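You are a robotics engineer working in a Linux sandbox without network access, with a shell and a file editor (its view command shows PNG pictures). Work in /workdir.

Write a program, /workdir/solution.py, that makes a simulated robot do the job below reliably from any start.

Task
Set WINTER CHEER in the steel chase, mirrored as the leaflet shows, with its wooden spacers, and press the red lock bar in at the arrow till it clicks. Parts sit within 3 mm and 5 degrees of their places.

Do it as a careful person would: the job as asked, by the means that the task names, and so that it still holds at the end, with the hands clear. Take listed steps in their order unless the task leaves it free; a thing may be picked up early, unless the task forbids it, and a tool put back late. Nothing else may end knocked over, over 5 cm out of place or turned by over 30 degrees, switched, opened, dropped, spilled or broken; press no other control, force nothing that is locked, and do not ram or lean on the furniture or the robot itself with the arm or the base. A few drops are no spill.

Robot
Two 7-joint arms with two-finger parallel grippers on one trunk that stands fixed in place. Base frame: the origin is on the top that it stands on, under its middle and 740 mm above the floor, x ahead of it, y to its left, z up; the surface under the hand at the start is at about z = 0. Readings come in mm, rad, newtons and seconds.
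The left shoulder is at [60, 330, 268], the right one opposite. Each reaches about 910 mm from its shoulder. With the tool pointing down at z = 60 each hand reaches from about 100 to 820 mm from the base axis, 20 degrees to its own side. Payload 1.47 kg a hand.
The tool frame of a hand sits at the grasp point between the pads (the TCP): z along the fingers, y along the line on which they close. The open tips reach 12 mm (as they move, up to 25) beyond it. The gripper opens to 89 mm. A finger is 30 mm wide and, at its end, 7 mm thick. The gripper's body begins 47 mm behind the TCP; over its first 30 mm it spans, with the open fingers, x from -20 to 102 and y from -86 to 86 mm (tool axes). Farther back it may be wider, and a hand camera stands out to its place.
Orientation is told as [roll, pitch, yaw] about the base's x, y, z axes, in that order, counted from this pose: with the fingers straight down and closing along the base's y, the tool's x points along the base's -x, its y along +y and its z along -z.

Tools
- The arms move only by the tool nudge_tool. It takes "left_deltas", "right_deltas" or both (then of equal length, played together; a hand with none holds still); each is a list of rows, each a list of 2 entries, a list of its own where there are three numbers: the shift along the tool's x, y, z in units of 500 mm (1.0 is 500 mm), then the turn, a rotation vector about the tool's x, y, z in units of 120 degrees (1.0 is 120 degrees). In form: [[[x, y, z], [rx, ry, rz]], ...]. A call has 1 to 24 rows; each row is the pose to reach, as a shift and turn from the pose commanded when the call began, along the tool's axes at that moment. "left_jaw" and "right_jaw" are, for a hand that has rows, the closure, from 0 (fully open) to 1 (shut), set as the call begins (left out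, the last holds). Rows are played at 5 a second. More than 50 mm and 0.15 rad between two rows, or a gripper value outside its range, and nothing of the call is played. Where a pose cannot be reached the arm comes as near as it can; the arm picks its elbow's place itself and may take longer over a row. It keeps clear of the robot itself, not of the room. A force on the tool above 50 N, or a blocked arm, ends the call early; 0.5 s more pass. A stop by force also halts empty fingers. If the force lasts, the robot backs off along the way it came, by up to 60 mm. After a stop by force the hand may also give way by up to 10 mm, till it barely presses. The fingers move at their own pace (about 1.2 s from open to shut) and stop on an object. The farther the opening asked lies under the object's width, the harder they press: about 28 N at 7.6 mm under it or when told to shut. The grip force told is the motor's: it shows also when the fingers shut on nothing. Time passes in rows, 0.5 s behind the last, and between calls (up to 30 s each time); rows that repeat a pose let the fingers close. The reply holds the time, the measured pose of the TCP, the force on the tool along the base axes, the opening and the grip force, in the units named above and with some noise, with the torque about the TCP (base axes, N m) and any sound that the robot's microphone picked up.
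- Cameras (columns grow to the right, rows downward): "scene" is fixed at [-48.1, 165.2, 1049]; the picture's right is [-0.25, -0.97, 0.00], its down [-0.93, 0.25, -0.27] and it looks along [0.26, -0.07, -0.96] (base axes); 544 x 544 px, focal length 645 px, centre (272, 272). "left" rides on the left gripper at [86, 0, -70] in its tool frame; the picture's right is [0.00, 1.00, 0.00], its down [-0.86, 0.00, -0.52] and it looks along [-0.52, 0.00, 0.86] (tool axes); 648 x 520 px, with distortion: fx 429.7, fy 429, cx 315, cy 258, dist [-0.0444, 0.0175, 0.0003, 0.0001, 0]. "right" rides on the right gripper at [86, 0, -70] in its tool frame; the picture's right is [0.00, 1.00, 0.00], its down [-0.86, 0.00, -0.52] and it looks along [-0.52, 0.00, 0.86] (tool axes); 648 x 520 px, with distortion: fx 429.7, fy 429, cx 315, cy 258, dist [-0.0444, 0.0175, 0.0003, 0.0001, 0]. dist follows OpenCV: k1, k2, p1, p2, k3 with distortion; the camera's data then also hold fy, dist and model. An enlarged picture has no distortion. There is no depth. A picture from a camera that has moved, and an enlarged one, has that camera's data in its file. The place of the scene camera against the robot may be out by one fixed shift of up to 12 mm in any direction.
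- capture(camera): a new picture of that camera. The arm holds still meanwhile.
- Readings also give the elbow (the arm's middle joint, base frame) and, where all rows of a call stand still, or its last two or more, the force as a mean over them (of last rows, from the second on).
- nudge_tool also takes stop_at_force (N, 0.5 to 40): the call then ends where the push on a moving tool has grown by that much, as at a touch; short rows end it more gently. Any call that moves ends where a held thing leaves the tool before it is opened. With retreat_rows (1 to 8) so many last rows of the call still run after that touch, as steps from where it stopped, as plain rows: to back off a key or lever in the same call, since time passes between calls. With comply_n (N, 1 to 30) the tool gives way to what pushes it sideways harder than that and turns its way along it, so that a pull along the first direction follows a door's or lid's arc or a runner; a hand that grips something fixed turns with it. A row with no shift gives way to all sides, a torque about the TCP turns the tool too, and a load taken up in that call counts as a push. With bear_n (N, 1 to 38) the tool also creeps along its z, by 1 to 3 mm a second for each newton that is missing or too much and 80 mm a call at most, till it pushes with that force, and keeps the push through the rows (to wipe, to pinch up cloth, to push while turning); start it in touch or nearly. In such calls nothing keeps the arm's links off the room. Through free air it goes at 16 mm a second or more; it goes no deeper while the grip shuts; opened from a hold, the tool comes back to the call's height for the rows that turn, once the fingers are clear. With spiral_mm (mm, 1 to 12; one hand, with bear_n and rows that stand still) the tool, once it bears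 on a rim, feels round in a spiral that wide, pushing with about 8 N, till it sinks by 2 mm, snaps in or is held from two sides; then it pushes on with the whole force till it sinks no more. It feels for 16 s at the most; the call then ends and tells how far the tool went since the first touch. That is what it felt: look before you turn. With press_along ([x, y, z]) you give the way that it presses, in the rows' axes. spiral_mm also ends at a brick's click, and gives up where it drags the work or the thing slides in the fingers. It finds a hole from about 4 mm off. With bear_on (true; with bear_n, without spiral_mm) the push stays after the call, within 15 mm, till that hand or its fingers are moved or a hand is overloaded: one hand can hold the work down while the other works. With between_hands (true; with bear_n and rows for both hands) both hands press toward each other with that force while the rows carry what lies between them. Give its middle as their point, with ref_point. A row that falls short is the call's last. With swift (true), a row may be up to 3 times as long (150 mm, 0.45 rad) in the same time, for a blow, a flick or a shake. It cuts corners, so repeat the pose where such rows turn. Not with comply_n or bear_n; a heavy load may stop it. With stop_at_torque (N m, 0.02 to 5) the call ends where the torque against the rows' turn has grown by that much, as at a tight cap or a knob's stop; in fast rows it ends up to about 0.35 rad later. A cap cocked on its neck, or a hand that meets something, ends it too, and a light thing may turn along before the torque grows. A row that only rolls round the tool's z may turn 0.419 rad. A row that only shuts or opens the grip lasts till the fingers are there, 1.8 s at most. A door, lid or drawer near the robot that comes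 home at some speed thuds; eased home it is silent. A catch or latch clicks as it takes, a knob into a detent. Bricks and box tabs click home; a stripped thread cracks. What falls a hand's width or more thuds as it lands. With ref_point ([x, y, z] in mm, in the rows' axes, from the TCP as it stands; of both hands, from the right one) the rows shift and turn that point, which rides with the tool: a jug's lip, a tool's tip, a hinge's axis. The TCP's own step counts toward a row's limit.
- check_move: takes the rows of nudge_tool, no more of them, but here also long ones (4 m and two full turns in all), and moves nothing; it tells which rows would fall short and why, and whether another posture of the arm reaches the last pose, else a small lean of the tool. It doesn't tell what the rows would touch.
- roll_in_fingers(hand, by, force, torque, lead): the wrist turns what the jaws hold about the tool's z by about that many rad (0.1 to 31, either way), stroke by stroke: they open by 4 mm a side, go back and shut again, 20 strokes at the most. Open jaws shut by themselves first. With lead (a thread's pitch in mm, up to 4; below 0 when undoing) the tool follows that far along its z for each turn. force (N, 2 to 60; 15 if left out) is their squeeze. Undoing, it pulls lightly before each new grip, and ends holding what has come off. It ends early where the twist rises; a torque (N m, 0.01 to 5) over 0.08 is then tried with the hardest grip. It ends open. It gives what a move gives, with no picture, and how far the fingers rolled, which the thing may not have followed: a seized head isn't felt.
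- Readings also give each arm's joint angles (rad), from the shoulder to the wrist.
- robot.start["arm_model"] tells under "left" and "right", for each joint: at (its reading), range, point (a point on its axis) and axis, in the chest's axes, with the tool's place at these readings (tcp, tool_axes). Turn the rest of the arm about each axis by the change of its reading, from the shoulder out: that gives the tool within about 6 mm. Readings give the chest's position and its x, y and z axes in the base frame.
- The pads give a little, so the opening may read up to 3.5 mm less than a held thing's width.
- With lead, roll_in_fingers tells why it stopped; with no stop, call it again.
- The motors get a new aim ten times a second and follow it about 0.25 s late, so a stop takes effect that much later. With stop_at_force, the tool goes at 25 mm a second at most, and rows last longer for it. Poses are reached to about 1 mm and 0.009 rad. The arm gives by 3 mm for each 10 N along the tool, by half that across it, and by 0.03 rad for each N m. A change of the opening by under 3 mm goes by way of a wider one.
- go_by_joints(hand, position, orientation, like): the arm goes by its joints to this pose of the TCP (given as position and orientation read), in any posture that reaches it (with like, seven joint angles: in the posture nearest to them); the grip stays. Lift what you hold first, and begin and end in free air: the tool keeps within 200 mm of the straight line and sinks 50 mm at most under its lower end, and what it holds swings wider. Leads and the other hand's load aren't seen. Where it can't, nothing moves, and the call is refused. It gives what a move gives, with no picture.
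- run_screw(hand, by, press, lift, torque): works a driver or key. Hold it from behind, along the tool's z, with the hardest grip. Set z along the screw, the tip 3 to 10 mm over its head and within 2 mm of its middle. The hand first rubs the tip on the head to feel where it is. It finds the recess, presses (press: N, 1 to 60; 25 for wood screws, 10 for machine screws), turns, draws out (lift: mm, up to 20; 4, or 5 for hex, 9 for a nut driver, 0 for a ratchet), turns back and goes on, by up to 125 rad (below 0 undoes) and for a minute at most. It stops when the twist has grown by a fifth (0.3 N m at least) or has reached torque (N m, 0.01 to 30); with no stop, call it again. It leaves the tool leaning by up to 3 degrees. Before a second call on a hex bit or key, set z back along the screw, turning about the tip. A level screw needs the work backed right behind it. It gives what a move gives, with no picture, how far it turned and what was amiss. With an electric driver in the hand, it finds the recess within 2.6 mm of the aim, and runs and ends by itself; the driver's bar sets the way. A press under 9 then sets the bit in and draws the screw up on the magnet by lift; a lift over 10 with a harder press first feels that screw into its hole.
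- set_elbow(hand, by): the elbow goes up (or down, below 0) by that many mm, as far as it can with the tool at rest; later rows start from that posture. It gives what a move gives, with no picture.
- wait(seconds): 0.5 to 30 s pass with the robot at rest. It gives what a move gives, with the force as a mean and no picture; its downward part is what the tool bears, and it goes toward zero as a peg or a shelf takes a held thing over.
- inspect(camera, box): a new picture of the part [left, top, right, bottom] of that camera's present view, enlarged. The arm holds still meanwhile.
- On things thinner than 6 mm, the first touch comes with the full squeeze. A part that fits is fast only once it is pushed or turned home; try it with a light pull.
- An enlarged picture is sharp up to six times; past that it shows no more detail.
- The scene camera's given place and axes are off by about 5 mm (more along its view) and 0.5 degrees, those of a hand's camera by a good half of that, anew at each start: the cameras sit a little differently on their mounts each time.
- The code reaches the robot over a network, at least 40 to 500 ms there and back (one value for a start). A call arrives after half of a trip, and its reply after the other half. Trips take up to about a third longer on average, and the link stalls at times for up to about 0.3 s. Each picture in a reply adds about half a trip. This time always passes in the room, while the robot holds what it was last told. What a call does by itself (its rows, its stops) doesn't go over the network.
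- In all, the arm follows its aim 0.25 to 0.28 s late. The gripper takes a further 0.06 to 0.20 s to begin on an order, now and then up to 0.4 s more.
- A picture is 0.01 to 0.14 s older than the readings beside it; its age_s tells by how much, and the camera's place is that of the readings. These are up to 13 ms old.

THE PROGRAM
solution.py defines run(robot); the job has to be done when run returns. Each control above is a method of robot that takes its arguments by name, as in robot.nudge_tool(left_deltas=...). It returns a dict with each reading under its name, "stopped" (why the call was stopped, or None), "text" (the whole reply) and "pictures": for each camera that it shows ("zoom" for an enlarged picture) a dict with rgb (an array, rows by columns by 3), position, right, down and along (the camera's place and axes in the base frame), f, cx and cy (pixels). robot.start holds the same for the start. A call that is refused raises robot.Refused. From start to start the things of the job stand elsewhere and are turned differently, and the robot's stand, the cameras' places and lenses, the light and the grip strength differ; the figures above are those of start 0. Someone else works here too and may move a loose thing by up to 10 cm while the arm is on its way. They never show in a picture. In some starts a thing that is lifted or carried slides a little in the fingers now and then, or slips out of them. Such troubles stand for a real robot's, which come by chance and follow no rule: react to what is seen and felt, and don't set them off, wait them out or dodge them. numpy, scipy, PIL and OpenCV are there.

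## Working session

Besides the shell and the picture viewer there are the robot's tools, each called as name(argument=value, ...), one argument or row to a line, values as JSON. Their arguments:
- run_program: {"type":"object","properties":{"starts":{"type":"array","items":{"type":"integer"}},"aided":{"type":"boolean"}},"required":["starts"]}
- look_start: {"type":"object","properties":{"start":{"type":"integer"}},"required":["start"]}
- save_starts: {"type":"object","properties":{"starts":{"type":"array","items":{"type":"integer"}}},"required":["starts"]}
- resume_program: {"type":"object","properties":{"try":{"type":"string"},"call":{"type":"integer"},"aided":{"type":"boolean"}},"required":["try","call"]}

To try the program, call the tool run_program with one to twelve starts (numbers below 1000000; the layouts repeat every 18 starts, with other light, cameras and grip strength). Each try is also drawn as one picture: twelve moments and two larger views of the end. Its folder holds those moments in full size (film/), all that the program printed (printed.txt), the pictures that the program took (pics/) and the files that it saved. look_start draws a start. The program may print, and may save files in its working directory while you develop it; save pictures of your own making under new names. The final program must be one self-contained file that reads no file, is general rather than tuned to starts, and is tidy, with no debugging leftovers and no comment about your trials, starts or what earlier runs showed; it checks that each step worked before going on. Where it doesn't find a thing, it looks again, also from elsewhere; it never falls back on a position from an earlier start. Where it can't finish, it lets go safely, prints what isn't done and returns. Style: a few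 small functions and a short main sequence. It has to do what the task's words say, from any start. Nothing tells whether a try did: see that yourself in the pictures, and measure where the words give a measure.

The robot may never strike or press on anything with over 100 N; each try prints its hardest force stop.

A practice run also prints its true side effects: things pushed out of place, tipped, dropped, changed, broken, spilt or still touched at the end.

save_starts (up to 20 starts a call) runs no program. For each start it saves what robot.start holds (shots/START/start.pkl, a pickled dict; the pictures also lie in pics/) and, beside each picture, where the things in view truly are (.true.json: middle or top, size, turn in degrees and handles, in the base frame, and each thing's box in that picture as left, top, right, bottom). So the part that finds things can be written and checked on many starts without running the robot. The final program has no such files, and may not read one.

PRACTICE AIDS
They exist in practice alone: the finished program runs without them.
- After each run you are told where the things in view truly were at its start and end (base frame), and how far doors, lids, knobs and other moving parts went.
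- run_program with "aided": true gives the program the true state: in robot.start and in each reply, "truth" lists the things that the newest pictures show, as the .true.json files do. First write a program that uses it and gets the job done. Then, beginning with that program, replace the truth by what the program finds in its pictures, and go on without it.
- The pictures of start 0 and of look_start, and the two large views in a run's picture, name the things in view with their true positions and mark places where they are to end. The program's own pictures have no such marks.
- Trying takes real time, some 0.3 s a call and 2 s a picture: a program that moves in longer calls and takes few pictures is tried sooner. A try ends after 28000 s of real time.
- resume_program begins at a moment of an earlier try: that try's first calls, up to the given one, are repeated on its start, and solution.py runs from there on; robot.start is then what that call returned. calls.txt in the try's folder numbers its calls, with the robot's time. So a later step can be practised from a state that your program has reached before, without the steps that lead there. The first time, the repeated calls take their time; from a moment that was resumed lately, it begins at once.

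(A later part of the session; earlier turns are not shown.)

```bash
cd /workdir; cat src/a_head.py src/h_job.py
```

```text
"""Set WINTER CHEER in the steel chase and lock it with the red bar.

Lengths are in mm and angles in rad. A pose is a 4 x 4 matrix in the base frame.
"""
import collections
import contextlib
import functools
import heapq
import itertools
import re
from dataclasses import dataclass, field, replace

import cv2
import numpy as np
from scipy import ndimage
from scipy.spatial.transform import Rotation

RANDOM = np.random.default_rng(0)


class Trouble(Exception):
    """A step did not work out."""


class NotFound(Trouble):
    """A part was not seen anywhere."""


# ---------------------------------------------------------------- geometry

X, Y, Z = range(3)


def turn(axis, angle):
    """Pose (or array of poses) turned about one coordinate axis."""
    angle = np.asarray(angle, float)
    i, j = (axis + 1) % 3, (axis + 2) % 3
    pose = np.zeros(angle.shape + (4, 4))
    pose[..., axis, axis] = pose[..., 3, 3] = 1
    pose[..., i, i] = pose[..., j, j] = np.cos(angle)
    pose[..., j, i] = np.sin(angle)
    pose[..., i, j] = -pose[..., j, i]
    return pose


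def shift(x=0.0, y=0.0, z=0.0):
    pose = np.eye(4)
    pose[:3, 3] = x, y, z
    return pose


def flat(x, y, z, yaw):
    return shift(x, y, z) @ turn(Z, yaw)


def twist(step):
    """Pose of a shift and a rotation vector."""
    pose = shift(*step[:3])
    pose[:3, :3] = cv2.Rodrigues(np.array(step[3:], float))[0]
    return pose


def untwist(pose):
    return np.r_[pose[:3, 3], Rotation.from_matrix(pose[:3, :3]).as_rotvec()]


def inv(pose):
    return np.linalg.inv(pose)


def apply(pose, points):
    points = np.asarray(points, float)
    return points @ np.swapaxes(pose[..., :3, :3], -1, -2) + (pose[:3, 3] if pose.ndim == 2 else pose[..., None, :3, 3])


def yaw_of(pose):
    return np.arctan2(pose[1, 0], pose[0, 0])


def norm(vectors):
    return np.sqrt((vectors * vectors).sum(-1))


def grid(*axes):
    return np.stack(np.meshgrid(*axes, indexing="ij"), -1).reshape(-1, len(axes)).astype(float)


def box_distance(points, low, high):
    """Distance of points from a box, below zero inside it."""
    out = np.maximum(np.subtract(low, points), np.subtract(points, high))
    return norm(np.maximum(out, 0)) + np.minimum(out.max(-1), 0)


def box_crossed(eye, points, low, high, beyond=False):
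    """Whether the line of sight to each point passes through a box before it gets there (or beyond it)."""
    rays = points - eye
    length = norm(rays)
    slope = length[:, None] / np.where(rays == 0, 1e-9, rays)
    first, second = (np.add(low, 0.05) - eye) * slope, (np.subtract(high, 0.05) - eye) * slope
    enter, leave = np.minimum(first, second).max(1), np.maximum(first, second).min(1)
    return (enter < leave) & (beyond | (enter < length))


# ---------------------------------------------------------------- setting the type

def row(shapes, y):
    """Places, in the chase's frame, of shapes set side by side from the end opposite the arrow."""
    ends = POCKET[X] - np.cumsum([shape.size[X] + 0.1 for shape in shapes])
    return [Part(shape, shift(end + shape.size[X] / 2, y, FLOOR)) for shape, end in zip(shapes, ends)]


SLOTS = (row([BAR], 0) + row([LETTERS[name] for name in "WINTER"], 30.2)
         + row([SPACER, *(LETTERS[name] for name in "CHEER"), SPACER], -30.2)
         + [Part(LOCK, shift(0.3 - POCKET[X], 0, FLOOR))])
NEEDED = [slot.shape for slot in SLOTS]
TRIES = 16  # for each slot
PATIENCE = 5400  # seconds for the whole job
HOVER, FLUSH = 14, 2  # how far above a part a press begins, and how near to its right height it has to end
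SLACK = np.array([14, 8])  # gaps along and across a row that later parts close as they are set


def the_chase(bench):
    look_for(bench, [CHASE])
    return bench.known(CHASE)[0]


def sits_in(part, chase, slot, slack):
    """Whether a part is the right one for a slot and sits within the allowed distance and angle."""
    offset = inv(chase.pose @ slot.pose) @ part.pose
    error = untwist(offset @ turn(Z, np.pi) if part.shape.symmetric and offset[X, X] < 0 else offset)
    error[:2] -= np.clip(error[:2], -slack, slack)
    return part.shape is slot.shape and norm(error[:3]) < 2.7 and norm(error[3:]) < np.radians(4.5)


def movable(bench):
    return [part for part in bench.loose if part.shape.upright in NEEDED]


def on_chase(bench):
    """The loose parts that lie in the chase or on it."""
    to_chase, half = inv(the_chase(bench).pose), CHASE.size[:2] / 2 - 2
    return [part for part in movable(bench) if (abs(apply(to_chase, part.outline)[:, :2]) < half).all(1).any()]


def strays(bench):
    """The parts on the chase that are in no slot of theirs."""
    return [part for part in on_chase(bench) if not any(sits_in(part, the_chase(bench), slot, SLACK) for slot in SLOTS)]


def measure_chase(bench, view):
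    """Fit the chase anew; the parts that are set go with it."""
    chase = the_chase(bench)
    found = fit(view, chase, (9, 9, 3, 0.03, 0.03, 0.3), (6, 4, 2.5, 1.6, 1, 0.7), bench.beside(chase))
    found = level_out(bench, view, found, bench.beside(chase))
    log('chase', pp(found), 'change', ps(inv(chase.pose) @ found.pose), versus(None, found))  #DEBUG
    if found.support < 0.55:
        bench.forget(chase)
        raise Trouble("the chase is not where it was")
    chase.pose = found.pose
    bench.placed = [Part(slot.shape, chase.pose @ slot.pose) for slot in SLOTS[:len(bench.placed)]]
    return chase


def check_slots(bench, slack):
    """Look into the chase, from several sides if need be. Gives the numbers of the slots whose part is not right."""
    doubtful = set(range(len(bench.placed)))
    for yaws in (range(8), (0, 1, 7), (3, 4, 5), (1, 2, 3), (5, 6, 7)):
        chase = the_chase(bench)
        tools = [aim(chase.top, 240, yaw_of(chase.pose) + k * np.pi / 4, 0.3) @ shift(x=-35) for k in yaws]
        if not (arm := go_to_one(bench.arms, tools)):
            continue
        view = arm.picture()
        measure_chase(bench, view)
        for number in sorted(doubtful):
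            part = bench.placed[number]
            others = bench.beside(part)
            found = best_of(fit(view, part, LYING, reaches, others) for reaches in (NEAR, FAR))
            if found.score < SURE:
                shifted = match(view, part.shape, part.pose @ shift(-SLACK[X] / 2), SLACK[Y], others=others)
                found = fit(view, shifted, others=others)
            log('slot', found.shape.name, ps(inv(part.pose) @ found.pose), found.likeness, found.support, versus(arm, found))  #DEBUG
            if found.score > SURE and sits_in(found, chase, SLOTS[number], slack):
                part.pose = found.pose
                doubtful.remove(number)
        if not doubtful:
            break
    return sorted(doubtful)


def review_chase(bench):
    """Take back into the loose parts all that follows a slot which is not right, unless a stray part may hide it."""
    wrong = check_slots(bench, SLACK * (1, len(bench.placed) < len(SLOTS) - 2))
    if wrong and not strays(bench):
        log('WRONG', wrong)  #DEBUG
        bench.dropped.update(SLOTS[number].shape for number in wrong)
        bench.loose += [part for number, part in enumerate(bench.placed) if number > wrong[0] and number not in wrong]
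        bench.focus = bench.placed[wrong[0]].top
        del bench.placed[wrong[0]:]


def find_missing(bench):
    """If something has gone missing, look round once for the parts that are still to be set."""
    if bench.focus is not None:
        with contextlib.suppress(Trouble):
            look_for(bench, NEEDED[len(bench.placed):], rounds=1)
        bench.focus = None


def within_reach(bench, pose):
    """Whether the hands get to all open slots of the chase if it has this pose."""
    for slot in SLOTS[len(bench.placed):]:
        entry = pose @ slot.pose @ shift(-6, 6 * np.sign(slot.pose[Y, 3]), -FLOOR)
        if not any(reach(arm, entry @ grip.pose, grip.width + 8)
                   for arm in bench.arms for grip, *_ in setting_grips(slot.shape)):
            return False
    return True


def plan_slide(bench, chase):
    """The shortest free way to draw the chase, by its rim, to where the hands get to its slots; or None."""
    width = CHASE.size[X] / 2 - POCKET[X]
    grips = [[grip_at(x, y, FLOOR + 2, yaw + bool(x) * np.pi / 2, width)] for yaw in (0, np.pi)
             for x, y in (POCKET + width / 2) * [(1, 0), (-1, 0), (0, 1), (0, -1)]]
    options = list(pick_options(bench, chase, grips))
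    obstacles = [bench.room] + [part for part in bench.loose if part is not chase]
    for length, angle in grid(range(20, 121, 10), np.radians(range(0, 360, 20))):
        way = np.linspace(0, length * turn(Z, angle)[:3, X], int(length / 10) + 1)
        swept = np.concatenate([chase.outline + step for step in way[1:]])
        ends = [shift(*step) @ chase.pose for step in way[-2:]]
        ahead = [plan for plan in options if way[1] @ (chase.pose @ plan.grip.pose - chase.pose)[:3, 3] > 0]
        free = all(thing.distance(swept).min() > 8 for thing in obstacles)
        if free and all(within_reach(bench, end) for end in ends):
            if plan := cheapest(with_target(plan, ends[1]) for plan in ahead):
                return plan
    return None


def slide_chase(plan):
    """Draw the chase to its target, with the leading side raised so that it passes the mat's edge."""
    arm, chase, raised = plan.arm, plan.part, shift(z=3.5)
    start, end = chase.pose @ plan.grip.pose, plan.target @ plan.grip.pose
    log('SLIDE', arm.side, ps(chase.pose), ps(plan.target), ps(plan.grip.pose))  #DEBUG
    arm.set_opening(plan.opening)
    arm.travel(plan.joints)
    if arm.move(start, row_length=3, stop_at_force=TOUCH):
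        arm.set_opening(plan.grip.width - 10)
    if is_held(plan):
        arm.move(raised @ start, rest=2)
        arm.move(raised @ end, row_length=3, stop_at_force=3 * TOUCH)
        arm.move(inv(raised) @ arm.commanded)
        chase.pose = shift(*(arm.tool - start)[:2, 3]) @ chase.pose
    let_go(plan)


def way_in(bench, plan, slot):
    """Offsets from the slot by which the held part goes down beside its neighbours and then closes up to them."""
    if slot.shape is BAR:
        return [(-3, -0.4, 11), (-3, -0.4, 1), (-0.4, -0.4, 1)]
    to_chase = inv(the_chase(bench).pose)
    gap = max([0] + [other.pose[X, 3] - (to_chase @ part.pose)[X, 3] for part, other in zip(bench.placed, SLOTS)
                     if slot.shape is LOCK or other.pose[Y, 3] == slot.pose[Y, 3]])
    if slot.shape is LOCK:
        return [(-5 - gap, 0, 26), (-5 - gap, 0, 10), (0.6, 0, 10), (0.2, 0, 9), (0.2, 0, 3.5)]
    side = np.sign(slot.pose[Y, 3])
    outward = side * (3.5 + max((side * apply(to_chase, bench.placed[0].corners)[:, Y]).max() - BAR.size[Y] / 2, 0))
    tips = apply(inv(plan.hold), finger_points(plan.grip.width, plan.grip.width))[:, Z].min()
    low = np.clip(OVER_BAR + 1.4 * (side > 0) - tips, 0.7, 4.3)  # beside the first row, a touch would drag the bar
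    home = min(0.4, POCKET[X] - slot.corners[:, X].max() - 1.4)  # let go at the wall, it would tip off the bevel
    behind = max(-4 - gap, 3 - POCKET[X] - slot.corners[:, X].min())
    return [(-6 - gap, outward, 26), (-6 - gap, outward, 11), (behind, 0, 10), (behind, 0, low), (home, 0, low)]


def lower_into(bench, plan, slot):
    """Lower the held part into its slot and let it go."""
    part, chase, place = plan.part, the_chase(bench), plan.target
    view = carry(plan, place @ shift(*way_in(bench, plan, slot)[0][:2], -FLOOR))
    seen = fit(view, chase, (0.5, 0.5, 0.2, 0.004, 0.004, 0.004), NEAR, [*bench.beside(chase), part])
    log('chase near', pp(seen), ps(inv(chase.pose) @ seen.pose))  #DEBUG
    if seen.support < 0.6:
        raise Trouble("the chase is not where it was")
    inside = False
    for _ in range(5):
        all(ease_to(plan, place @ shift(*offset)) for offset in way_in(bench, plan, slot)[-1 if inside else 0:])
        find_in_hand(plan)
        along, _, height, *tilt = untwist(inv(place) @ part.pose)
        log('at', ps(inv(place) @ part.pose))  #DEBUG
        closed_up = inside or (along > -2.5 and np.linalg.norm(tilt) < 0.04)
        inside = height < RIM - FLOOR - 1.3
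        if inside and closed_up:
            return let_go(plan)
        if not inside:
            for step in ((-2, 0, 1.5), (0, 0, 24.5 - height)):  # clear of its neighbour first, or that comes up too
                plan.arm.move(shift(*place[:3, :3] @ step) @ plan.arm.tool, row_length=7)
            find_in_hand(plan)
    if bench.placed:  # the part before it may have toppled into the slot
        bench.lose(bench.placed.pop())
    raise Trouble(f"the {part.shape.name} does not go in")


def press(bench, tools, opening, until_click=False):
    """Press down, harder each time, to one of the tool poses. Gives by how much the finger tips stay above it."""
    if not (arm := go_to_one(bench.arms, [shift(z=HOVER) @ tool for tool in tools], opening)):
        raise Trouble("no arm gets to where it has to press")
    start = arm.commanded
    for force in (5, 10, 20):
        arm.move(shift(z=-HOVER - 7) @ start, row_length=0.8, stop_at_force=force)
        clicked = until_click and re.search("heard:.*(snap|click)", arm.reply["text"])
        height = 0 if clicked else arm.tool[Z, 3] - start[Z, 3] + HOVER
        log('pressed', force, bool(clicked), arm.tool[Z, 3] - start[Z, 3] + HOVER)  #DEBUG
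        if clicked or (height < FLUSH and not until_click):
            break
    arm.move(start)
    return height


def press_part(bench, part):
    """Press on a part in the chase, if the fingers have room. Gives by how much they feel it to stand too high."""
    shape = part.shape
    aside, top, opening = max(FINGER_HALF + 3.5 - shape.size[X] / 2, 0), shape.solids[..., Z].max(), shape.size[Y] - 18
    for x in (-aside, aside):
        tools = [part.pose @ grip_at(x, 0, top, yaw, opening).pose for yaw in (0, np.pi)]
        if free_opening(bench, part, shift(z=FLUSH) @ tools[0], opening):
            return press(bench, tools, opening)
    return 0


def plane(bench):
    """Press the type down once more, for a part may have raised its neighbours. What stays high is set anew."""
    for number, part in enumerate(bench.placed[:-1]):
        with contextlib.suppress(Trouble):
            if press_part(bench, part) > FLUSH:
                log('PROUD', number)  #DEBUG
                bench.placed, bench.loose = bench.placed[:number], bench.loose + bench.placed[number:]
                return


def seat(bench, part):
    """Press a part down in the next slot. It counts as set if the finger tips feel it at the right height."""
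    place, shape = the_chase(bench).pose @ SLOTS[len(bench.placed)].pose, part.shape
    part.pose = place @ shift((inv(place) @ part.pose)[X, 3])
    bench.placed.append(part)
    height = 0 if shape is LOCK else press_part(bench, part)
    if height > FLUSH:
        bench.note(replace(bench.placed.pop(), pose=shift(z=max(height, 3)) @ part.pose))
        raise Trouble(f"the {shape.name} does not go down")
    if height < -FLUSH:
        bench.lose(bench.placed.pop())
        raise Trouble(f"the {shape.name} does not stand in its slot")
    if NEEDED[len(bench.placed):] == [LOCK]:
        plane(bench)


def plan_next(bench, slot):
    """What to move for the slot's sake: a part that lies in its way, or the part that belongs there."""
    place = the_chase(bench).pose @ slot.pose
    low, high = slot.shape.boxes[0] + [(-5, 2, 2), (-2, -2, 12)]
    room = apply(place, grid(*[np.linspace(a, b, 2 + int((b - a) / 5)) for a, b in zip(low, high)]))
    grip = setting_grips(slot.shape)[0][-1]
    room = np.r_[room, apply(place @ shift(z=4) @ grip.pose, finger_points(grip.width, grip.width + 7))]
    in_way = [part for part in movable(bench)
              if part in strays(bench) or part.distance(room).min() < 10 * isinstance(part.shape, Fallen)]
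    parts = sorted(in_way, key=lambda part: (part.shape is slot.shape, -part.top[Z])) or bench.known(slot.shape)
    direct = len(in_way) < 2 and plan_direct(bench, [part for part in parts if part.shape is slot.shape], place)
    if direct:
        return direct, True
    others = [other for other in movable(bench) + bench.placed[-1:] if other not in parts]
    gaps = {other: other.distance(parts[0].outline).min() for other in others}
    crowd = on_chase(bench) + bench.placed[-1:] if in_way else []
    neighbours = [other for other in sorted(gaps, key=gaps.get) if gaps[other] < 12 or other in crowd]
    return plan_aside(bench, parts + neighbours, place), False


def advance(bench):
    """Make one move toward filling the next slot."""
    slot, chase = SLOTS[len(bench.placed)], the_chase(bench)
    look_for(bench, [slot.shape])
    for part in bench.loose:
        if sits_in(part, chase, slot, SLACK):
            bench.loose.remove(part)
            return seat(bench, part)
        if part.shape is slot.shape is LETTERS["N"]:
            read_way_up(bench, part)
    if not within_reach(bench, chase.pose) and (plan := plan_slide(bench, chase)):
        return slide_chase(plan)
    plan, direct = plan_next(bench, slot)
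    if plan.part in bench.placed:
        bench.loose.append(bench.placed.pop())
    tool = plan.part.pose @ plan.grip.pose
    log('PLAN', pp(plan.part), plan.arm.side, ps(plan.grip.pose), plan.cost, 'direct' if direct else ps(plan.target))  #DEBUG
    try:
        pick_up(bench, plan)
        if direct:
            lower_into(bench, plan, slot)
        else:
            put_down(bench, plan)
    except Trouble:
        log('TROUBLE', __import__('sys').exc_info()[1])  #DEBUG
        bench.failed += [(plan.arm, tool)] * (GRIP_TRIES if "out of reach" in plan.arm.reply["text"] else 1)
        bench.doubt(plan.part)
        recover(bench, plan)
        raise
    if direct:
        seat(bench, plan.part)


def set_type(bench):
    """Fill the slots in their order, checking the chase before each move."""
    tries, reason = collections.Counter(), "it does not stay in its place"
    while (number := len(bench.placed)) < len(SLOTS):
        tries[number] += 1
        if tries[number] > TRIES or max(arm.reply["clock"] for arm in bench.arms) > PATIENCE:
            raise Trouble(reason)
        try:
            find_missing(bench)
            review_chase(bench)
            find_missing(bench)
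            advance(bench)
        except Trouble as trouble:
            log('TROUBLE2', trouble)  #DEBUG
            reason = str(trouble)
            tries[number] += 4 * isinstance(trouble, NotFound)


def press_lock(bench):
    """Press the lock bar down with shut fingers until it clicks home."""
    lock = the_chase(bench).pose @ SLOTS[-1].pose
    tools = [lock @ grip_at(7, 0, LOCK.size[Z], yaw, 0).pose for yaw in (np.pi / 2, -np.pi / 2)]
    if abs(press(bench, tools, 0, until_click=True)) > FLUSH:
        raise Trouble("the lock bar does not click home")


def survey(bench):
    """Find the room's limits and all the parts, and calibrate the hand cameras."""
    insist(measure_room, bench)
    with contextlib.suppress(Trouble):
        look_for(bench, [CHASE, *NEEDED, *set(LETTERS.values()) - set(NEEDED)], rounds=2)
    for arm in bench.arms:
        insist(calibrate_camera, bench, arm)


def final_check(bench):
    if wrong := check_slots(bench, slack=0):
        raise Trouble("not seen in place: " + ", ".join(SLOTS[number].shape.name for number in wrong))


def insist(step, *arguments):
    """Take a step, up to three times."""
    for _ in range(2):
        with contextlib.suppress(Trouble):
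            return step(*arguments)
    return step(*arguments)


def run(robot):
    bench = Bench(robot)
    try:
        survey(bench)
        pickle.dump((vars(bench.room), [(p.shape.name, p.pose) for p in bench.loose], [a.camera_fix for a in bench.arms]), open('bench.pkl', 'wb'))  #DEBUG
        set_type(bench)
        insist(press_lock, bench)
        final_check(bench)
    except Trouble as trouble:
        left = ", ".join(slot.shape.name for slot in SLOTS[len(bench.placed):])
        print(f"Not done: {trouble}." + (f" Still to be set and locked: {left}." if left else ""))
    for arm in bench.arms:
        with contextlib.suppress(Trouble):
            arm.park()
```

```bash
cd /workdir; cat src/b_shapes.py src/c_arm.py
```

```text
# ---------------------------------------------------------------- the parts

GLYPHS = {  # outlines of the mirrored letters, as x y pairs; F, M and U are spares
    "W": "-18.2 19 -9.3 19 -6.8 -4.9 -4.2 19 4.2 19 6.8 -4.9 9.3 19 18.2 19 13.2 -19 2.3 -19 0 -.7 -2.3 -19 -13.2 -19",
    "I": "-4.4 19 4.4 19 4.4 -19 -4.4 -19",
    "N": "-11.2 19 -2.4 19 -2.4 .9 2 19 11.2 19 11.2 -19 2.3 -19 2.3 .1 -2.4 -19 -11.2 -19",
    "T": "-9.9 19 9.9 19 9.9 11.8 4.5 11.8 4.5 -19 -4.5 -19 -4.5 11.8 -9.9 11.8",
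    "E": "-8.9 19 9.35 19 9.35 -19 -9.35 -19 -9.35 -11.8 .2 -11.8 .2 -2.8 -8.5 -2.8 -8.5 4.2 .2 4.2 .2 11.8 -8.9 11.8",
    "R": "11.15 19 11.15 -19 1.9 -19 1.9 -1.5 -.8 -2.1 -1.7 -4.3 -1.7 -19 -10.6 -19 -10.6 -4.8 -9.6 -1 -6.7 .9 "
         "-10.2 3.5 -11.15 8.4 -10.8 12.8 -9.4 16.5 -6.8 18.4 -3 19 | 1.9 12.1 -1.3 11.8 -2.4 8.4 -1.3 5.2 1.9 4.9",
    "C": "-11 4 -11 9 -10.3 13.4 -8.2 16.5 -4.8 18.4 0 19 4.8 18.4 8.2 16.5 10.3 13.4 11 9 11 -9 10.3 -13.4 8.2 -16.5 "
         "4.8 -18.4 0 -19 -4.8 -18.4 -8.2 -16.5 -10.3 -13.4 -11 -9 -11 -2.65 -2.25 -2.65 -2.25 -9.5 -1.6 -11.6 0 -12.3 "
         "1.6 -11.6 2.25 -9.5 2.25 9.5 1.6 11.7 0 12.4 -1.6 11.7 -2.25 9.5 -2.25 4",
    "H": "-11.2 19 -2.25 19 -2.25 5.4 2.25 5.4 2.25 19 11.2 19 11.2 -19 2.25 -19 2.25 -1.6 -2.25 -1.6 -2.25 -19 "
         "-11.2 -19",
    "F": "-9.1 19 9.1 19 9.1 -19 0 -19 0 -1.7 -8.7 -1.7 -8.7 5.5 0 5.5 0 11.7 -9.1 11.7",
    "M": "-17.85 19 -3.85 19 0 -4 3.85 19 17.85 19 17.85 -19 9.6 -19 9.6 8.3 4 -19 -4 -19 -9.6 8.3 -9.6 -19 -17.85 -19",
    "U": "-11 19 -2.3 19 -2.3 -9.5 -1.6 -11.6 0 -12.3 1.6 -11.6 2.3 -9.5 2.3 19 11 19 11 -8 10.3 -13 8.2 -16.4 "
         "4.8 -18.4 0 -19 -4.8 -18.4 -8.2 -16.4 -10.3 -13 -11 -8"}
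LETTER_LENGTH, LETTER_BODY, LETTER_HEIGHT = 42.0, 20.4, 23.0
FLOOR, RIM, POCKET = 8.0, 16.0, np.array([85.6, 51.8])  # the chase's heights, and half the size of its opening
ARROW = np.array([(-100, -12), (-88, 0), (-100, 12)])
# Weights on log R, G and B that bring out a colour.
RED, OCHRE, TAN, WHITE, WOOD = (1, -1.8, 0.8), (-1, 1.8, -0.8), (0, 1, -1), (0, 0, 1), (1, 0, -1)


def rectangle(low, high):
    return grid((low[X], high[X]), (low[Y], high[Y]))[[0, 2, 3, 1]]


def prism_edges(outline, low, high, spacing, least=0):
    """Rows of point, direction and the two face normals, along the edges of an anticlockwise outline's prism."""
    up, rows = np.array([0, 0, 1.0]), []
    corners = np.c_[outline, np.full(len(outline), low)]
    sides = np.roll(corners, -1, 0) - corners
    normals = np.cross(sides, up) / norm(sides)[:, None]
    for corner, side, normal, before in zip(corners, sides, normals, np.roll(normals, 1, 0)):
        rise = (high - low) * up
        for start, way, face in ((corner, side, -up), (corner + rise, side, up), (corner, rise, before)):
            count = max(int(norm(way) / spacing), least)
            rows += [(start + way * (i + 0.7) / (count + 0.4), way / norm(way), normal, face) for i in range(count)]
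    return np.array(rows)


class Shape:
    """A part made of boxes. Its frame stands in the middle of its foot, turned like the chase once it is set."""

    def __init__(self, name, boxes, colour, symmetric=False):
        self.name, self.boxes, self.colour, self.symmetric = name, np.array(boxes, float), colour, symmetric
        self.corners = np.concatenate([grid(*box.T) for box in self.boxes])
        self.size = np.ptp(self.corners, axis=0)
        self.solids, self.upright, self.roll = self.boxes, self, 0.0
        spacing = 1.2 + self.size.max() / 70
        self.edges = np.concatenate([prism_edges(rectangle(*box), *box[:, Z], spacing, 9) for box in self.boxes])
        self.plan = grid(*[np.linspace(-r, r, round(2 * r / spacing) + 1) for r in self.size[:2] / 2 + 4.4], [0])
        self.outside = np.min([box_distance(self.plan[:, :2], *box[:, :2]) for box in self.boxes], 0)

    def distance(self, points):
        return np.min([box_distance(points, *box) for box in self.solids], 0)

    def covers(self, eye, points, beyond=False):
        return np.any([box_crossed(eye, points, *box, beyond) for box in self.boxes], 0)

    def pattern(self, eye):
        """Points that show the part's colour (1) and points that do not (0), seen from the eye."""
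        face, ring = self.plan[self.outside < -0.5], self.plan[self.outside > 0.5]
        tops = [high[Z] * (box_distance(face[:, :2], low[:2], high[:2]) < 0) for low, high in self.boxes]
        face[:, Z] = np.max(tops, 0)
        ring = np.r_[ring, ring + (0, 0, self.boxes[0, 1, Z])]
        ring = ring[~self.covers(eye, ring, beyond=True)]
        return np.r_[face, ring], np.r_[np.ones(len(face)), np.zeros(len(ring))]

    def edge_weights(self, eye):
        """How much each edge point counts, seen from the eye; edges at the foot lie in shadow."""
        points = self.edges[:, 0]
        facing = np.einsum("nfi,ni->nf", self.edges[:, 2:], eye - points) > 0
        return facing.any(1) * ~self.covers(eye, points) * np.where(points[:, Z] > 0, 1, 0.3)


class Letter(Shape):
    """A tan block with a dark letter raised on it."""

    def __init__(self, name):
        outlines = [np.array(text.split(), float).reshape(-1, 2)[::-1] for text in GLYPHS[name].split("|")]
        half = np.array([max(outlines[0][:, X].max() + 2, 7), LETTER_LENGTH / 2])
        super().__init__(name, [((*-half, 0), (*half, LETTER_BODY))], TAN, symmetric=name in "IN")
        self.edges = np.concatenate([self.edges] + [prism_edges(o, LETTER_BODY, LETTER_HEIGHT, 2) for o in outlines])
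        self.ink = cv2.fillPoly(np.zeros((300, 300), np.uint8), [np.int32(o * 5 + 150.5) for o in outlines], 1)
        self.ink = cv2.erode(self.ink, np.ones((3, 3), np.uint8)) > 0
        self.plan = self.plan[self.outside < -0.5]
        self.solids = np.r_[self.boxes, [((*2 - half, LETTER_BODY), (*half - 2, LETTER_HEIGHT))]]

    def inked(self, points):
        column, row = np.clip(points[:, :2] * 5 + 150.5, 0, 299).astype(int).T
        return self.ink[row, column]

    def covers(self, eye, points, beyond=False):
        rays = (eye - points) / np.maximum(eye[Z] - points[:, 2:], 1e-3)
        heights = np.linspace(LETTER_BODY + 1, LETTER_HEIGHT, 3)
        behind = [self.inked(points + rays * (z - points[:, 2:])) for z in heights]
        return super().covers(eye, points, beyond) | (np.any(behind, 0) & (points[:, Z] < LETTER_BODY + 1))

    def pattern(self, eye):
        dark, light = self.plan[self.inked(self.plan)] + (0, 0, LETTER_HEIGHT), self.plan + (0, 0, LETTER_BODY)
        light = light[~self.inked(light) & ~self.covers(eye, light)]
        return np.r_[light, dark], np.r_[np.ones(len(light)), np.zeros(len(dark))]

    def edge_weights(self, eye):
        points = self.edges[:, 0]
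        crease = (np.einsum("nfi,ni->nf", self.edges[:, 2:], eye - points) > 0).all(1)
        return super().edge_weights(eye) * np.where(crease, 0.5 * (points[:, Z] <= LETTER_BODY), 1)


class Chase(Shape):
    """The steel frame, known by its outer edges and its arrow."""

    def __init__(self):
        super().__init__("chase", [((-100.6, -66.8, 0), (100.6, 66.8, RIM))], WHITE)
        arrow = prism_edges(ARROW, RIM - 1, RIM + 0.2, 1.5)
        self.edges = np.r_[self.edges, arrow[arrow[:, 0, Z] > RIM]]
        self.plan, self.outside = self.plan[self.outside > -8], self.outside[self.outside > -8]

    def distance(self, points):
        return np.maximum(super().distance(points), -box_distance(points, (*-POCKET, FLOOR), (*POCKET, 1000)))


class Fallen(Shape):
    """A part that lies on another face than its foot. Rolling its +x side up brings it nearer to standing."""

    def __init__(self, upright, fall):
        boxes = np.sort(apply(fall, upright.boxes), 1).round(6)
        boxes -= (*boxes[0].mean(0)[:2], boxes[:, 0, Z].min())
        super().__init__(upright.name, boxes, RED if upright.colour == RED else OCHRE, symmetric=len(boxes) == 1)
        width, _, height = np.ptp(boxes[0], axis=0)
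        self.upright, self.roll = upright, 0.0 if upright is BAR else np.arctan2(width, height) + 0.26


@functools.cache
def fallen_shapes(shape):
    quarter_turns = {BAR: [(1, 1)], LOCK: [(1, 0), (1, 2), (2, 0)], SPACER: [(1, 0), (1, 1)]}
    ways = quarter_turns.get(shape, [(1, 0), (1, 1), (2, 0)])
    return [Fallen(shape, turn(Y, tip * np.pi / 2) @ turn(Z, yaw * np.pi / 2)) for tip, yaw in ways]


LETTERS = {name: Letter(name) for name in GLYPHS}
SPACER = Shape("spacer", [((-7.4, -21, 0), (7.4, 21, 18))], RED, symmetric=True)
BAR = Shape("spacing bar", [((-77.4, -9, 0), (77.4, 9, 15))], RED, symmetric=True)
LOCK = Shape("lock bar", [((0, -51.5, 0), (16, 51.5, 20)), ((-16, -14, 8), (0, 14, 20))], RED)
CHASE = Chase()


@dataclass(eq=False)
class Part:
    shape: Shape
    pose: np.ndarray
    likeness: float = 0.0  # how well its pattern matched
    support: float = 0.0  # the share of its edges that were found
    misses: int = 0  # how often a step with it has failed

    @property
    def score(self):
        return (self.likeness + self.support) / 2

    @property
    def top(self):
        return apply(self.pose, (0, 0, self.shape.size[Z]))

    @property
    def middle(self):
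        return apply(self.pose, self.shape.boxes[0].mean(0))

    @property
    def corners(self):
        return apply(self.pose, self.shape.corners)

    @property
    def outline(self):
        return apply(self.pose, self.shape.edges[:, 0])

    def distance(self, points):
        return self.shape.distance(apply(inv(self.pose), points))

    def covers(self, eye, points, beyond=False):
        return self.shape.covers(apply(inv(self.pose), eye), apply(inv(self.pose), points), beyond)


# ---------------------------------------------------------------- the arms' build

DOWN = turn(Y, np.pi)
SHOULDERS = {"left": (60, 330, 268), "right": (60, -330, 268)}
JOINT_SIGNS = {"left": np.array([-1, 1, -1, 1, -1, 1, -1]), "right": np.ones(7)}
JOINT_OFFSETS = [(0, 0, 0), (0, 0, 0), (0, 0, 293), (52.5, 0, 0), (-77.5, 0, 342.5), (0, 0, 0), (-76, 0, 246.8)]
JOINT_LOW = np.array([-1.4, -1.5, -1.7, 0.6, -1.9, 0.1, -2.8])
JOINT_HIGH = np.array([2.1, 1.5, 1.9, 3.04, 1.9, 2.3, 2.8])
PARKED = np.array([1.3, 0.1, -1.3, 0.8, 0, 2.1, 0])
RAISED = np.array([0.1, -0.2, 0, 1.0, 0, 1.5, 0])
CAPSULES = [  # link, one end, other end, radius, number of spheres
    (0, (0, 0, -250), (0, 0, 0), 62, 7), (1, (0, 80, 0), (0, 80, 110), 54, 3), (1, (0, 0, 115), (0, 0, 225), 50, 3),
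    (3, (0, 25, 0), (0, -80, 0), 55, 3), (3, (-40, -75, 50), (-77, -70, 100), 53, 2),
    (3, (-77, 0, 100), (-77, 0, 200), 49, 3), (4, (0, -45, -80), (0, -50, 0), 47, 3),
    (5, (0, 0, 0), (-76, 0, 0), 49, 3), (5, (-76, 0, 45), (-76, 0, 90), 46, 2),
    (6, (0, -20, -115), (0, 20, -115), 40, 2), (6, (0, -26, -72), (0, 26, -72), 32, 3),
    (6, (-38, 0, -95), (-38, 0, -120), 24, 2), (6, (55, 0, -105), (92, 0, -80), 22, 2)]
SPHERES = [(link, np.linspace(a, b, n)) for link, a, b, _, n in CAPSULES]
RADII = np.r_[np.repeat([c[3] for c in CAPSULES], [c[4] for c in CAPSULES]), [14, 17, 16] * 2]
UPPER_ARM, ELBOW, HAND = slice(0, 13), slice(10, 21), slice(21, None)
ELBOW_PLAY = 25  # the arm picks its elbow's place itself
MAST = np.r_[[(0, 0, 25)], np.linspace((0, 0, 110), (-190, 0, 800), 20)]
MAST_RADII = np.r_[56, [24] * 20]
MAST_PLATE = (-110, -26, 86), (73, 26, 107)
FULL_OPENING = 89.0


def tip_depth(opening):
    """How far the finger tips reach beyond the TCP."""
    return np.interp(opening, [0, 17, 30, 41, 49, 58, 67, 78, 89], [24.5, 25.3, 24.9, 24, 23.1, 21.5, 19.4, 16.3, 12.2])


def link_poses(side, joints):
    angles = joints * JOINT_SIGNS[side] + [0, 0, 0, 0, 0, 0, np.pi]
    poses = [shift(*SHOULDERS[side])]
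    for j, offset in enumerate(JOINT_OFFSETS):
        poses.append(poses[-1] @ shift(*offset) @ turn(Y if j % 2 else Z, angles[..., j]))
    return poses[1:]


def arm_spheres(side, joints, opening):
    """Centres of the spheres, of RADII, that cover an arm."""
    links = link_poses(side, joints)
    tip = tip_depth(opening)
    finger = np.array([(0, 44 + opening / 3, tip - 75), (0, opening / 2 + 9, tip - 46), (0, opening / 2 + 2, tip - 17)])
    parts = SPHERES + [(6, finger), (6, finger * (1, -1, 1))]
    mirror = (1, JOINT_SIGNS[side][0], 1)
    return np.concatenate([apply(links[link], centres * mirror) for link, centres in parts], -2)


def postures(side, tool):
    """Joint angles that put the tool at this pose, sampled over the last joint's range."""
    q7, wrist, lean = grid(np.arange(-2.8, 2.8, 0.04), (1, -1), (1, -1)).T
    hand = tool @ turn(Z, -q7 - np.pi) @ inv(shift(*JOINT_OFFSETS[6]))
    reach = np.einsum("nij,ni->nj", hand[:, :3, :3], hand[:, :3, 3] - SHOULDERS[side])
    (ax, _, az), (bx, _, bz) = np.add(*JOINT_OFFSETS[2:4]), JOINT_OFFSETS[4]
    upper, lower = np.hypot(ax, az), np.hypot(bx, bz)
    with np.errstate(invalid="ignore"):
        bend = np.arccos((norm(reach) ** 2 - upper ** 2 - lower ** 2) / (2 * upper * lower))
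        q4 = bend + np.arctan2(ax, az) - np.arctan2(bx, bz)
        across, along = bx + ax * np.cos(q4) - az * np.sin(q4), bz + ax * np.sin(q4) + az * np.cos(q4)
        rx, ry, rz = reach.T
        q6 = np.arctan2(-rx, rz) + wrist * np.arccos(along / np.hypot(rx, rz))
        q5 = np.arctan2(-ry * across, (rx * np.cos(q6) + rz * np.sin(q6)) * across)
        arm = hand @ turn(Y, -q6) @ turn(Z, -q5) @ turn(Y, -q4)
        q2 = lean * np.arccos(arm[:, 2, 2])
        q1 = np.arctan2(lean * arm[:, 1, 2], lean * arm[:, 0, 2])
        q3 = np.arctan2(lean * arm[:, 2, 1], -lean * arm[:, 2, 0])
        joints = (np.c_[q1, q2, q3, q4, q5, q6, q7] * JOINT_SIGNS[side] + np.pi) % (2 * np.pi) - np.pi
        return joints[((joints > JOINT_LOW) & (joints < JOINT_HIGH)).all(1)]


# ---------------------------------------------------------------- moving without touching

MAT_SIZE = np.array([281.0, 662.0])
LEAFLET_HEIGHT, LEAFLET_LEAN = 268, 0.51
CLUTTER = 36  # nothing that lies on the table or in the chase is higher


@dataclass
class Room:
    """What stands round the work. Until it has been seen, it is taken to be as near as it can be."""
    wall: np.ndarray = field(default_factory=lambda: shift(y=-475))  # its y points into the room
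    leaflet: np.ndarray = field(default_factory=lambda: shift(400))  # the middle of its foot, x pointing behind it
    leaflet_half: float = 2000.0
    mat: np.ndarray = field(default_factory=lambda: shift(300))

    def distance(self, points):
        depth, along, height = np.moveaxis(apply(inv(self.leaflet), points), -1, 0)
        face = np.maximum(height * np.sin(LEAFLET_LEAN) - depth * np.cos(LEAFLET_LEAN), height - LEAFLET_HEIGHT)
        leaflet = box_distance(np.stack([face, along], -1), (-1e4, -self.leaflet_half), (0, self.leaflet_half))
        next_place = box_distance(apply(inv(self.mat), points), (-150, MAT_SIZE[Y] / 2 + 160, 0), (500, 2000, 270))
        back_wall = 200 - depth
        return np.minimum.reduce([apply(inv(self.wall), points)[..., Y], leaflet, next_place, back_wall])

    def ground(self, points):
        """Height of the mat or of the bare table under points."""
        return np.where((abs(apply(inv(self.mat), points)[..., :2]) < MAT_SIZE / 2).all(-1), 0.0, -2.0)


def sphere_gap(centres, radii, others, other_radii):
    gaps = norm(centres[..., :, None, :] - others[..., None, :, :]) - radii[:, None] - other_radii
    return gaps.min((-1, -2))


class Arm:
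    """One arm with its gripper, camera and latest readings."""

    def __init__(self, robot, side, room):
        self.robot, self.side, self.room = robot, side, room
        self.other = None
        self.load = np.zeros((0, 3))  # corners of what it holds, in the tool's frame
        self.camera_fix = np.zeros(7)
        self.read(robot.start)

    def read(self, reply, commanded=None):
        self.reply = reply
        self.tool = shift(*reply[self.side + "_position"])
        self.tool[:3, :3] = Rotation.from_euler("xyz", reply[self.side + "_orientation"]).as_matrix() @ DOWN[:3, :3]
        self.joints = np.array(reply[self.side + "_joint angles"])
        self.force = np.array(reply[self.side + "_ft_force"])  #DEBUG
        self.opening, self.squeeze = reply[self.side + "_width"], reply[self.side + "_grip_force"]
        reached = commanded is not None and not reply["stopped"] and norm(untwist(inv(commanded) @ self.tool)) < 3
        self.commanded = commanded if reached else self.tool

    def call(self, control, **arguments):
        try:
            return getattr(self.robot, control)(**arguments)
        except self.robot.Refused as refusal:
            raise Trouble(f"{control} was refused for the {self.side} arm: {refusal}") from None

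    def spheres(self):
        return arm_spheres(self.side, self.joints, self.opening)

    def clearance(self, joints, opening=None, other_joints=PARKED):
        """Least gap to the room and to the robot itself, for each row of joint angles."""
        own = arm_spheres(self.side, joints, self.opening if opening is None else opening)
        others = np.r_[arm_spheres(self.other.side, other_joints, FULL_OPENING), MAST]
        body = np.concatenate([own, apply(link_poses(self.side, joints)[6], self.load)], -2)
        radii = np.r_[RADII, np.full(len(self.load), 2)]
        fixed = np.minimum(self.room.distance(body), box_distance(body, *MAST_PLATE))
        fixed[:, ELBOW] -= ELBOW_PLAY
        return np.minimum.reduce([
            (fixed - radii).min(-1), (own[:, 7:-6, Z] - RADII[7:-6]).min(-1) - CLUTTER + 8,
            sphere_gap(body, radii, others, np.r_[RADII, MAST_RADII]),
            sphere_gap(own[:, HAND], RADII[HAND], own[:, UPPER_ARM], RADII[UPPER_ARM])])

    def best_posture(self, tools, opening=None, like=None):
        """Cost and joint angles of the best posture for the first of some nearby tool poses, or None."""
        joints = postures(self.side, tools[0])
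        cost = joints ** 2 @ (0.15, 0.1, 0.25, 0, 0.25, 0, 0.05) + (0 if like is None else norm(joints - like) ** 2)
        order = np.argsort(cost)[:70]
        joints, cost, gap = joints[order], cost[order], np.inf
        for tool in tools:
            there = postures(self.side, tool)
            if not len(joints) or not len(there):
                return None
            steps = norm(joints[:, None] - there)
            gap = np.minimum(gap, np.where(steps.min(1) < 0.9, self.clearance(there[steps.argmin(1)], opening), -1))
        cost = np.where(gap > 7, cost + np.maximum(30 - gap, 0) / 10, np.inf)
        return (cost.min(), joints[cost.argmin()]) if np.isfinite(cost.min()) else None

    def lowest(self, joints):
        """Height of the lowest finger tip or held corner."""
        reach = self.opening / 2 + 7
        tips = grid((-15, 15), (-reach, reach), [tip_depth(self.opening)])
        return apply(link_poses(self.side, joints)[6], np.r_[tips, self.load])[..., Z].min(-1)

    def stages(self, start, goal):
        """Postures along a leg, so close that the arm goes straight from each to the next. A load stays low."""
        first, middle, last = link_poses(self.side, np.linspace(start, goal, 3))[6]
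        bulge = norm((middle - (first + last) / 2)[:3, 3] * (1, 1, 2))
        count = 1 + int(np.sqrt(bulge / (14 if len(self.load) else 90)))
        way = np.linspace(start, goal, count + 1)
        for i in range(1, count) if len(self.load) else ():
            tool, line = link_poses(self.side, way[i])[6], first + (last - first) * i / count
            tool[:3, :3] = Rotation.align_vectors(line[:3, Z], tool[:3, Z])[0].as_matrix() @ tool[:3, :3]
            for pull in (1, (0, 0, 1)):
                if found := self.best_posture([shift(*(line - tool)[:3, 3] * pull) @ tool], like=way[i]):
                    way[i] = found[1]
                    break
        return way

    def leg_is_free(self, start, goal):
        pairs = itertools.pairwise(self.stages(start, goal))
        way = np.concatenate([np.linspace(a, b, 4 + int(abs(b - a).max() / 0.06)) for a, b in pairs])
        gap, low = self.clearance(way, other_joints=self.other.joints), self.lowest(way)
        return gap.min() > min(12, gap[0], gap[-1]) - 1.5 and low.min() > min(CLUTTER + 2, low[0], low[-1]) - 2

    def detours(self, goal):
        """Postures by way of which the goal may be reached, each with a cost for its height."""
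        middle = (self.joints + goal) / 2
        ends = [link_poses(self.side, joints)[6] for joints in (self.joints, middle, goal)]
        ends[1][Z, 3] = (ends[0][Z, 3] + ends[2][Z, 3]) / 2
        for (like, tool), rise in itertools.product(zip((self.joints, middle, goal), ends), (8, 70, 200)):
            hub = tool.copy()
            hub[:2, 3] = 290, SHOULDERS[self.side][Y] / 6
            for pose in (tool, hub):
                found = self.best_posture([shift(z=rise) @ pose], like=like)
                if found:
                    yield found[1], rise / 100
        yield np.r_[RAISED[:6], middle[6]], 4
        scattered = np.clip(RANDOM.normal(np.linspace(self.joints, goal, 300), 0.4), JOINT_LOW + 0.1, JOINT_HIGH - 0.1)
        room = np.minimum(self.clearance(scattered, other_joints=self.other.joints), self.lowest(scattered) - CLUTTER)
        for joints in RANDOM.permutation(scattered[room > 25])[:25]:
            yield joints, 5

    def route(self, goal):
        """Postures to pass, joined by free straight legs in joint space."""
        if self.leg_is_free(self.joints, goal):
            return [goal]
        nodes = [(self.joints, 0), (goal, 0), *self.detours(goal)]
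        queue, reached = [(0, 0, [0])], set()
        while queue:
            _, cost, way = heapq.heappop(queue)
            here = nodes[way[-1]][0]
            if way[-1] in reached or (len(way) > 1 and not self.leg_is_free(nodes[way[-2]][0], here)):
                continue
            if way[-1] == 1:
                return [nodes[i][0] for i in way[1:]]
            reached.add(way[-1])
            for i, (joints, toll) in enumerate(nodes):
                further = cost + norm(joints - here) + toll + 0.3
                heapq.heappush(queue, (further + norm(goal - joints), further, way + [i]))
        raise Trouble(f"the {self.side} arm has no free way")

    def run_leg(self, goal):
        for joints in self.stages(self.joints, goal)[1:]:
            tool = link_poses(self.side, joints)[6]
            angles = Rotation.from_matrix((tool @ DOWN)[:3, :3]).as_euler("xyz")
            self.read(self.call("go_by_joints", hand=self.side, position=tool[:3, 3].tolist(),
                                orientation=angles.tolist(), like=joints.tolist()), tool)
            log('leg', self.side, self.reply['clock'], ps(self.tool), 'off', abs(joints - self.joints).max(), 'err', self.tool[:3, 3] - tool[:3, 3], 'w', self.opening, extra(self.reply))  #DEBUG
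            if self.reply["stopped"]:
                raise Trouble(self.reply["stopped"])

    def park(self):
        if abs(self.joints - PARKED).max() > 0.6:
            for joints in self.route(PARKED):
                self.run_leg(joints)

    def travel(self, goal):
        """Move through free air to a posture, with the other arm out of the way."""
        self.other.park()
        for joints in self.route(goal):
            self.run_leg(joints)

    def nudge(self, step, row_length=20.0, rest=0, opening=None, **options):
        """Shift and turn the tool by a step in its own axes. Tells whether it got there."""
        count = int(np.clip(np.ceil(max(norm(step[:3]) / row_length, norm(step[3:]) / 0.1)), 1, 24 - rest))
        unit = np.reshape(step, (2, 3)) / [[500], [np.radians(120)]]
        options[self.side + "_deltas"] = [(unit * min((i + 1) / count, 1)).tolist() for i in range(count + rest)]
        if opening is not None:
            options[self.side + "_jaw"] = float(np.clip(1 - opening / FULL_OPENING, 0, 1))
        self.read(self.call("nudge_tool", **options), self.commanded @ twist(step))
        log('nudge', self.side, self.reply['clock'], step[:3], '->', ps(self.tool), 'err', self.tool[:3, 3] - self.commanded[:3, 3], 'F', self.force, 'w', self.opening, self.reply[self.side + '_grip_force'], extra(self.reply))  #DEBUG
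        return self.commanded is not self.tool

    def move(self, tool, **options):
        """Move the tool straight to a nearby pose."""
        return self.nudge(untwist(inv(self.commanded) @ tool), **options)

    def rise(self):
        """Lift the hand straight up until it is above everything on the table."""
        if (missing := CLUTTER + 6 - self.lowest(self.joints)) > 2:
            self.move(shift(z=missing) @ self.commanded, row_length=12)

    def set_opening(self, opening):
        if abs(opening - self.opening) > 1:
            self.nudge(np.zeros(6), rest=2, opening=opening)

    def picture(self, box=None):
        """A new view from the hand's camera, enlarged to a box if one is given."""
        if box is None:
            reply = self.call("capture", camera=self.side)
        else:
            reply = self.call("inspect", camera=self.side, box=[int(edge) for edge in box])
        view = View(reply["pictures"][self.side if box is None else "zoom"], self)
        keep(view, reply)  #DEBUG
        return view
```

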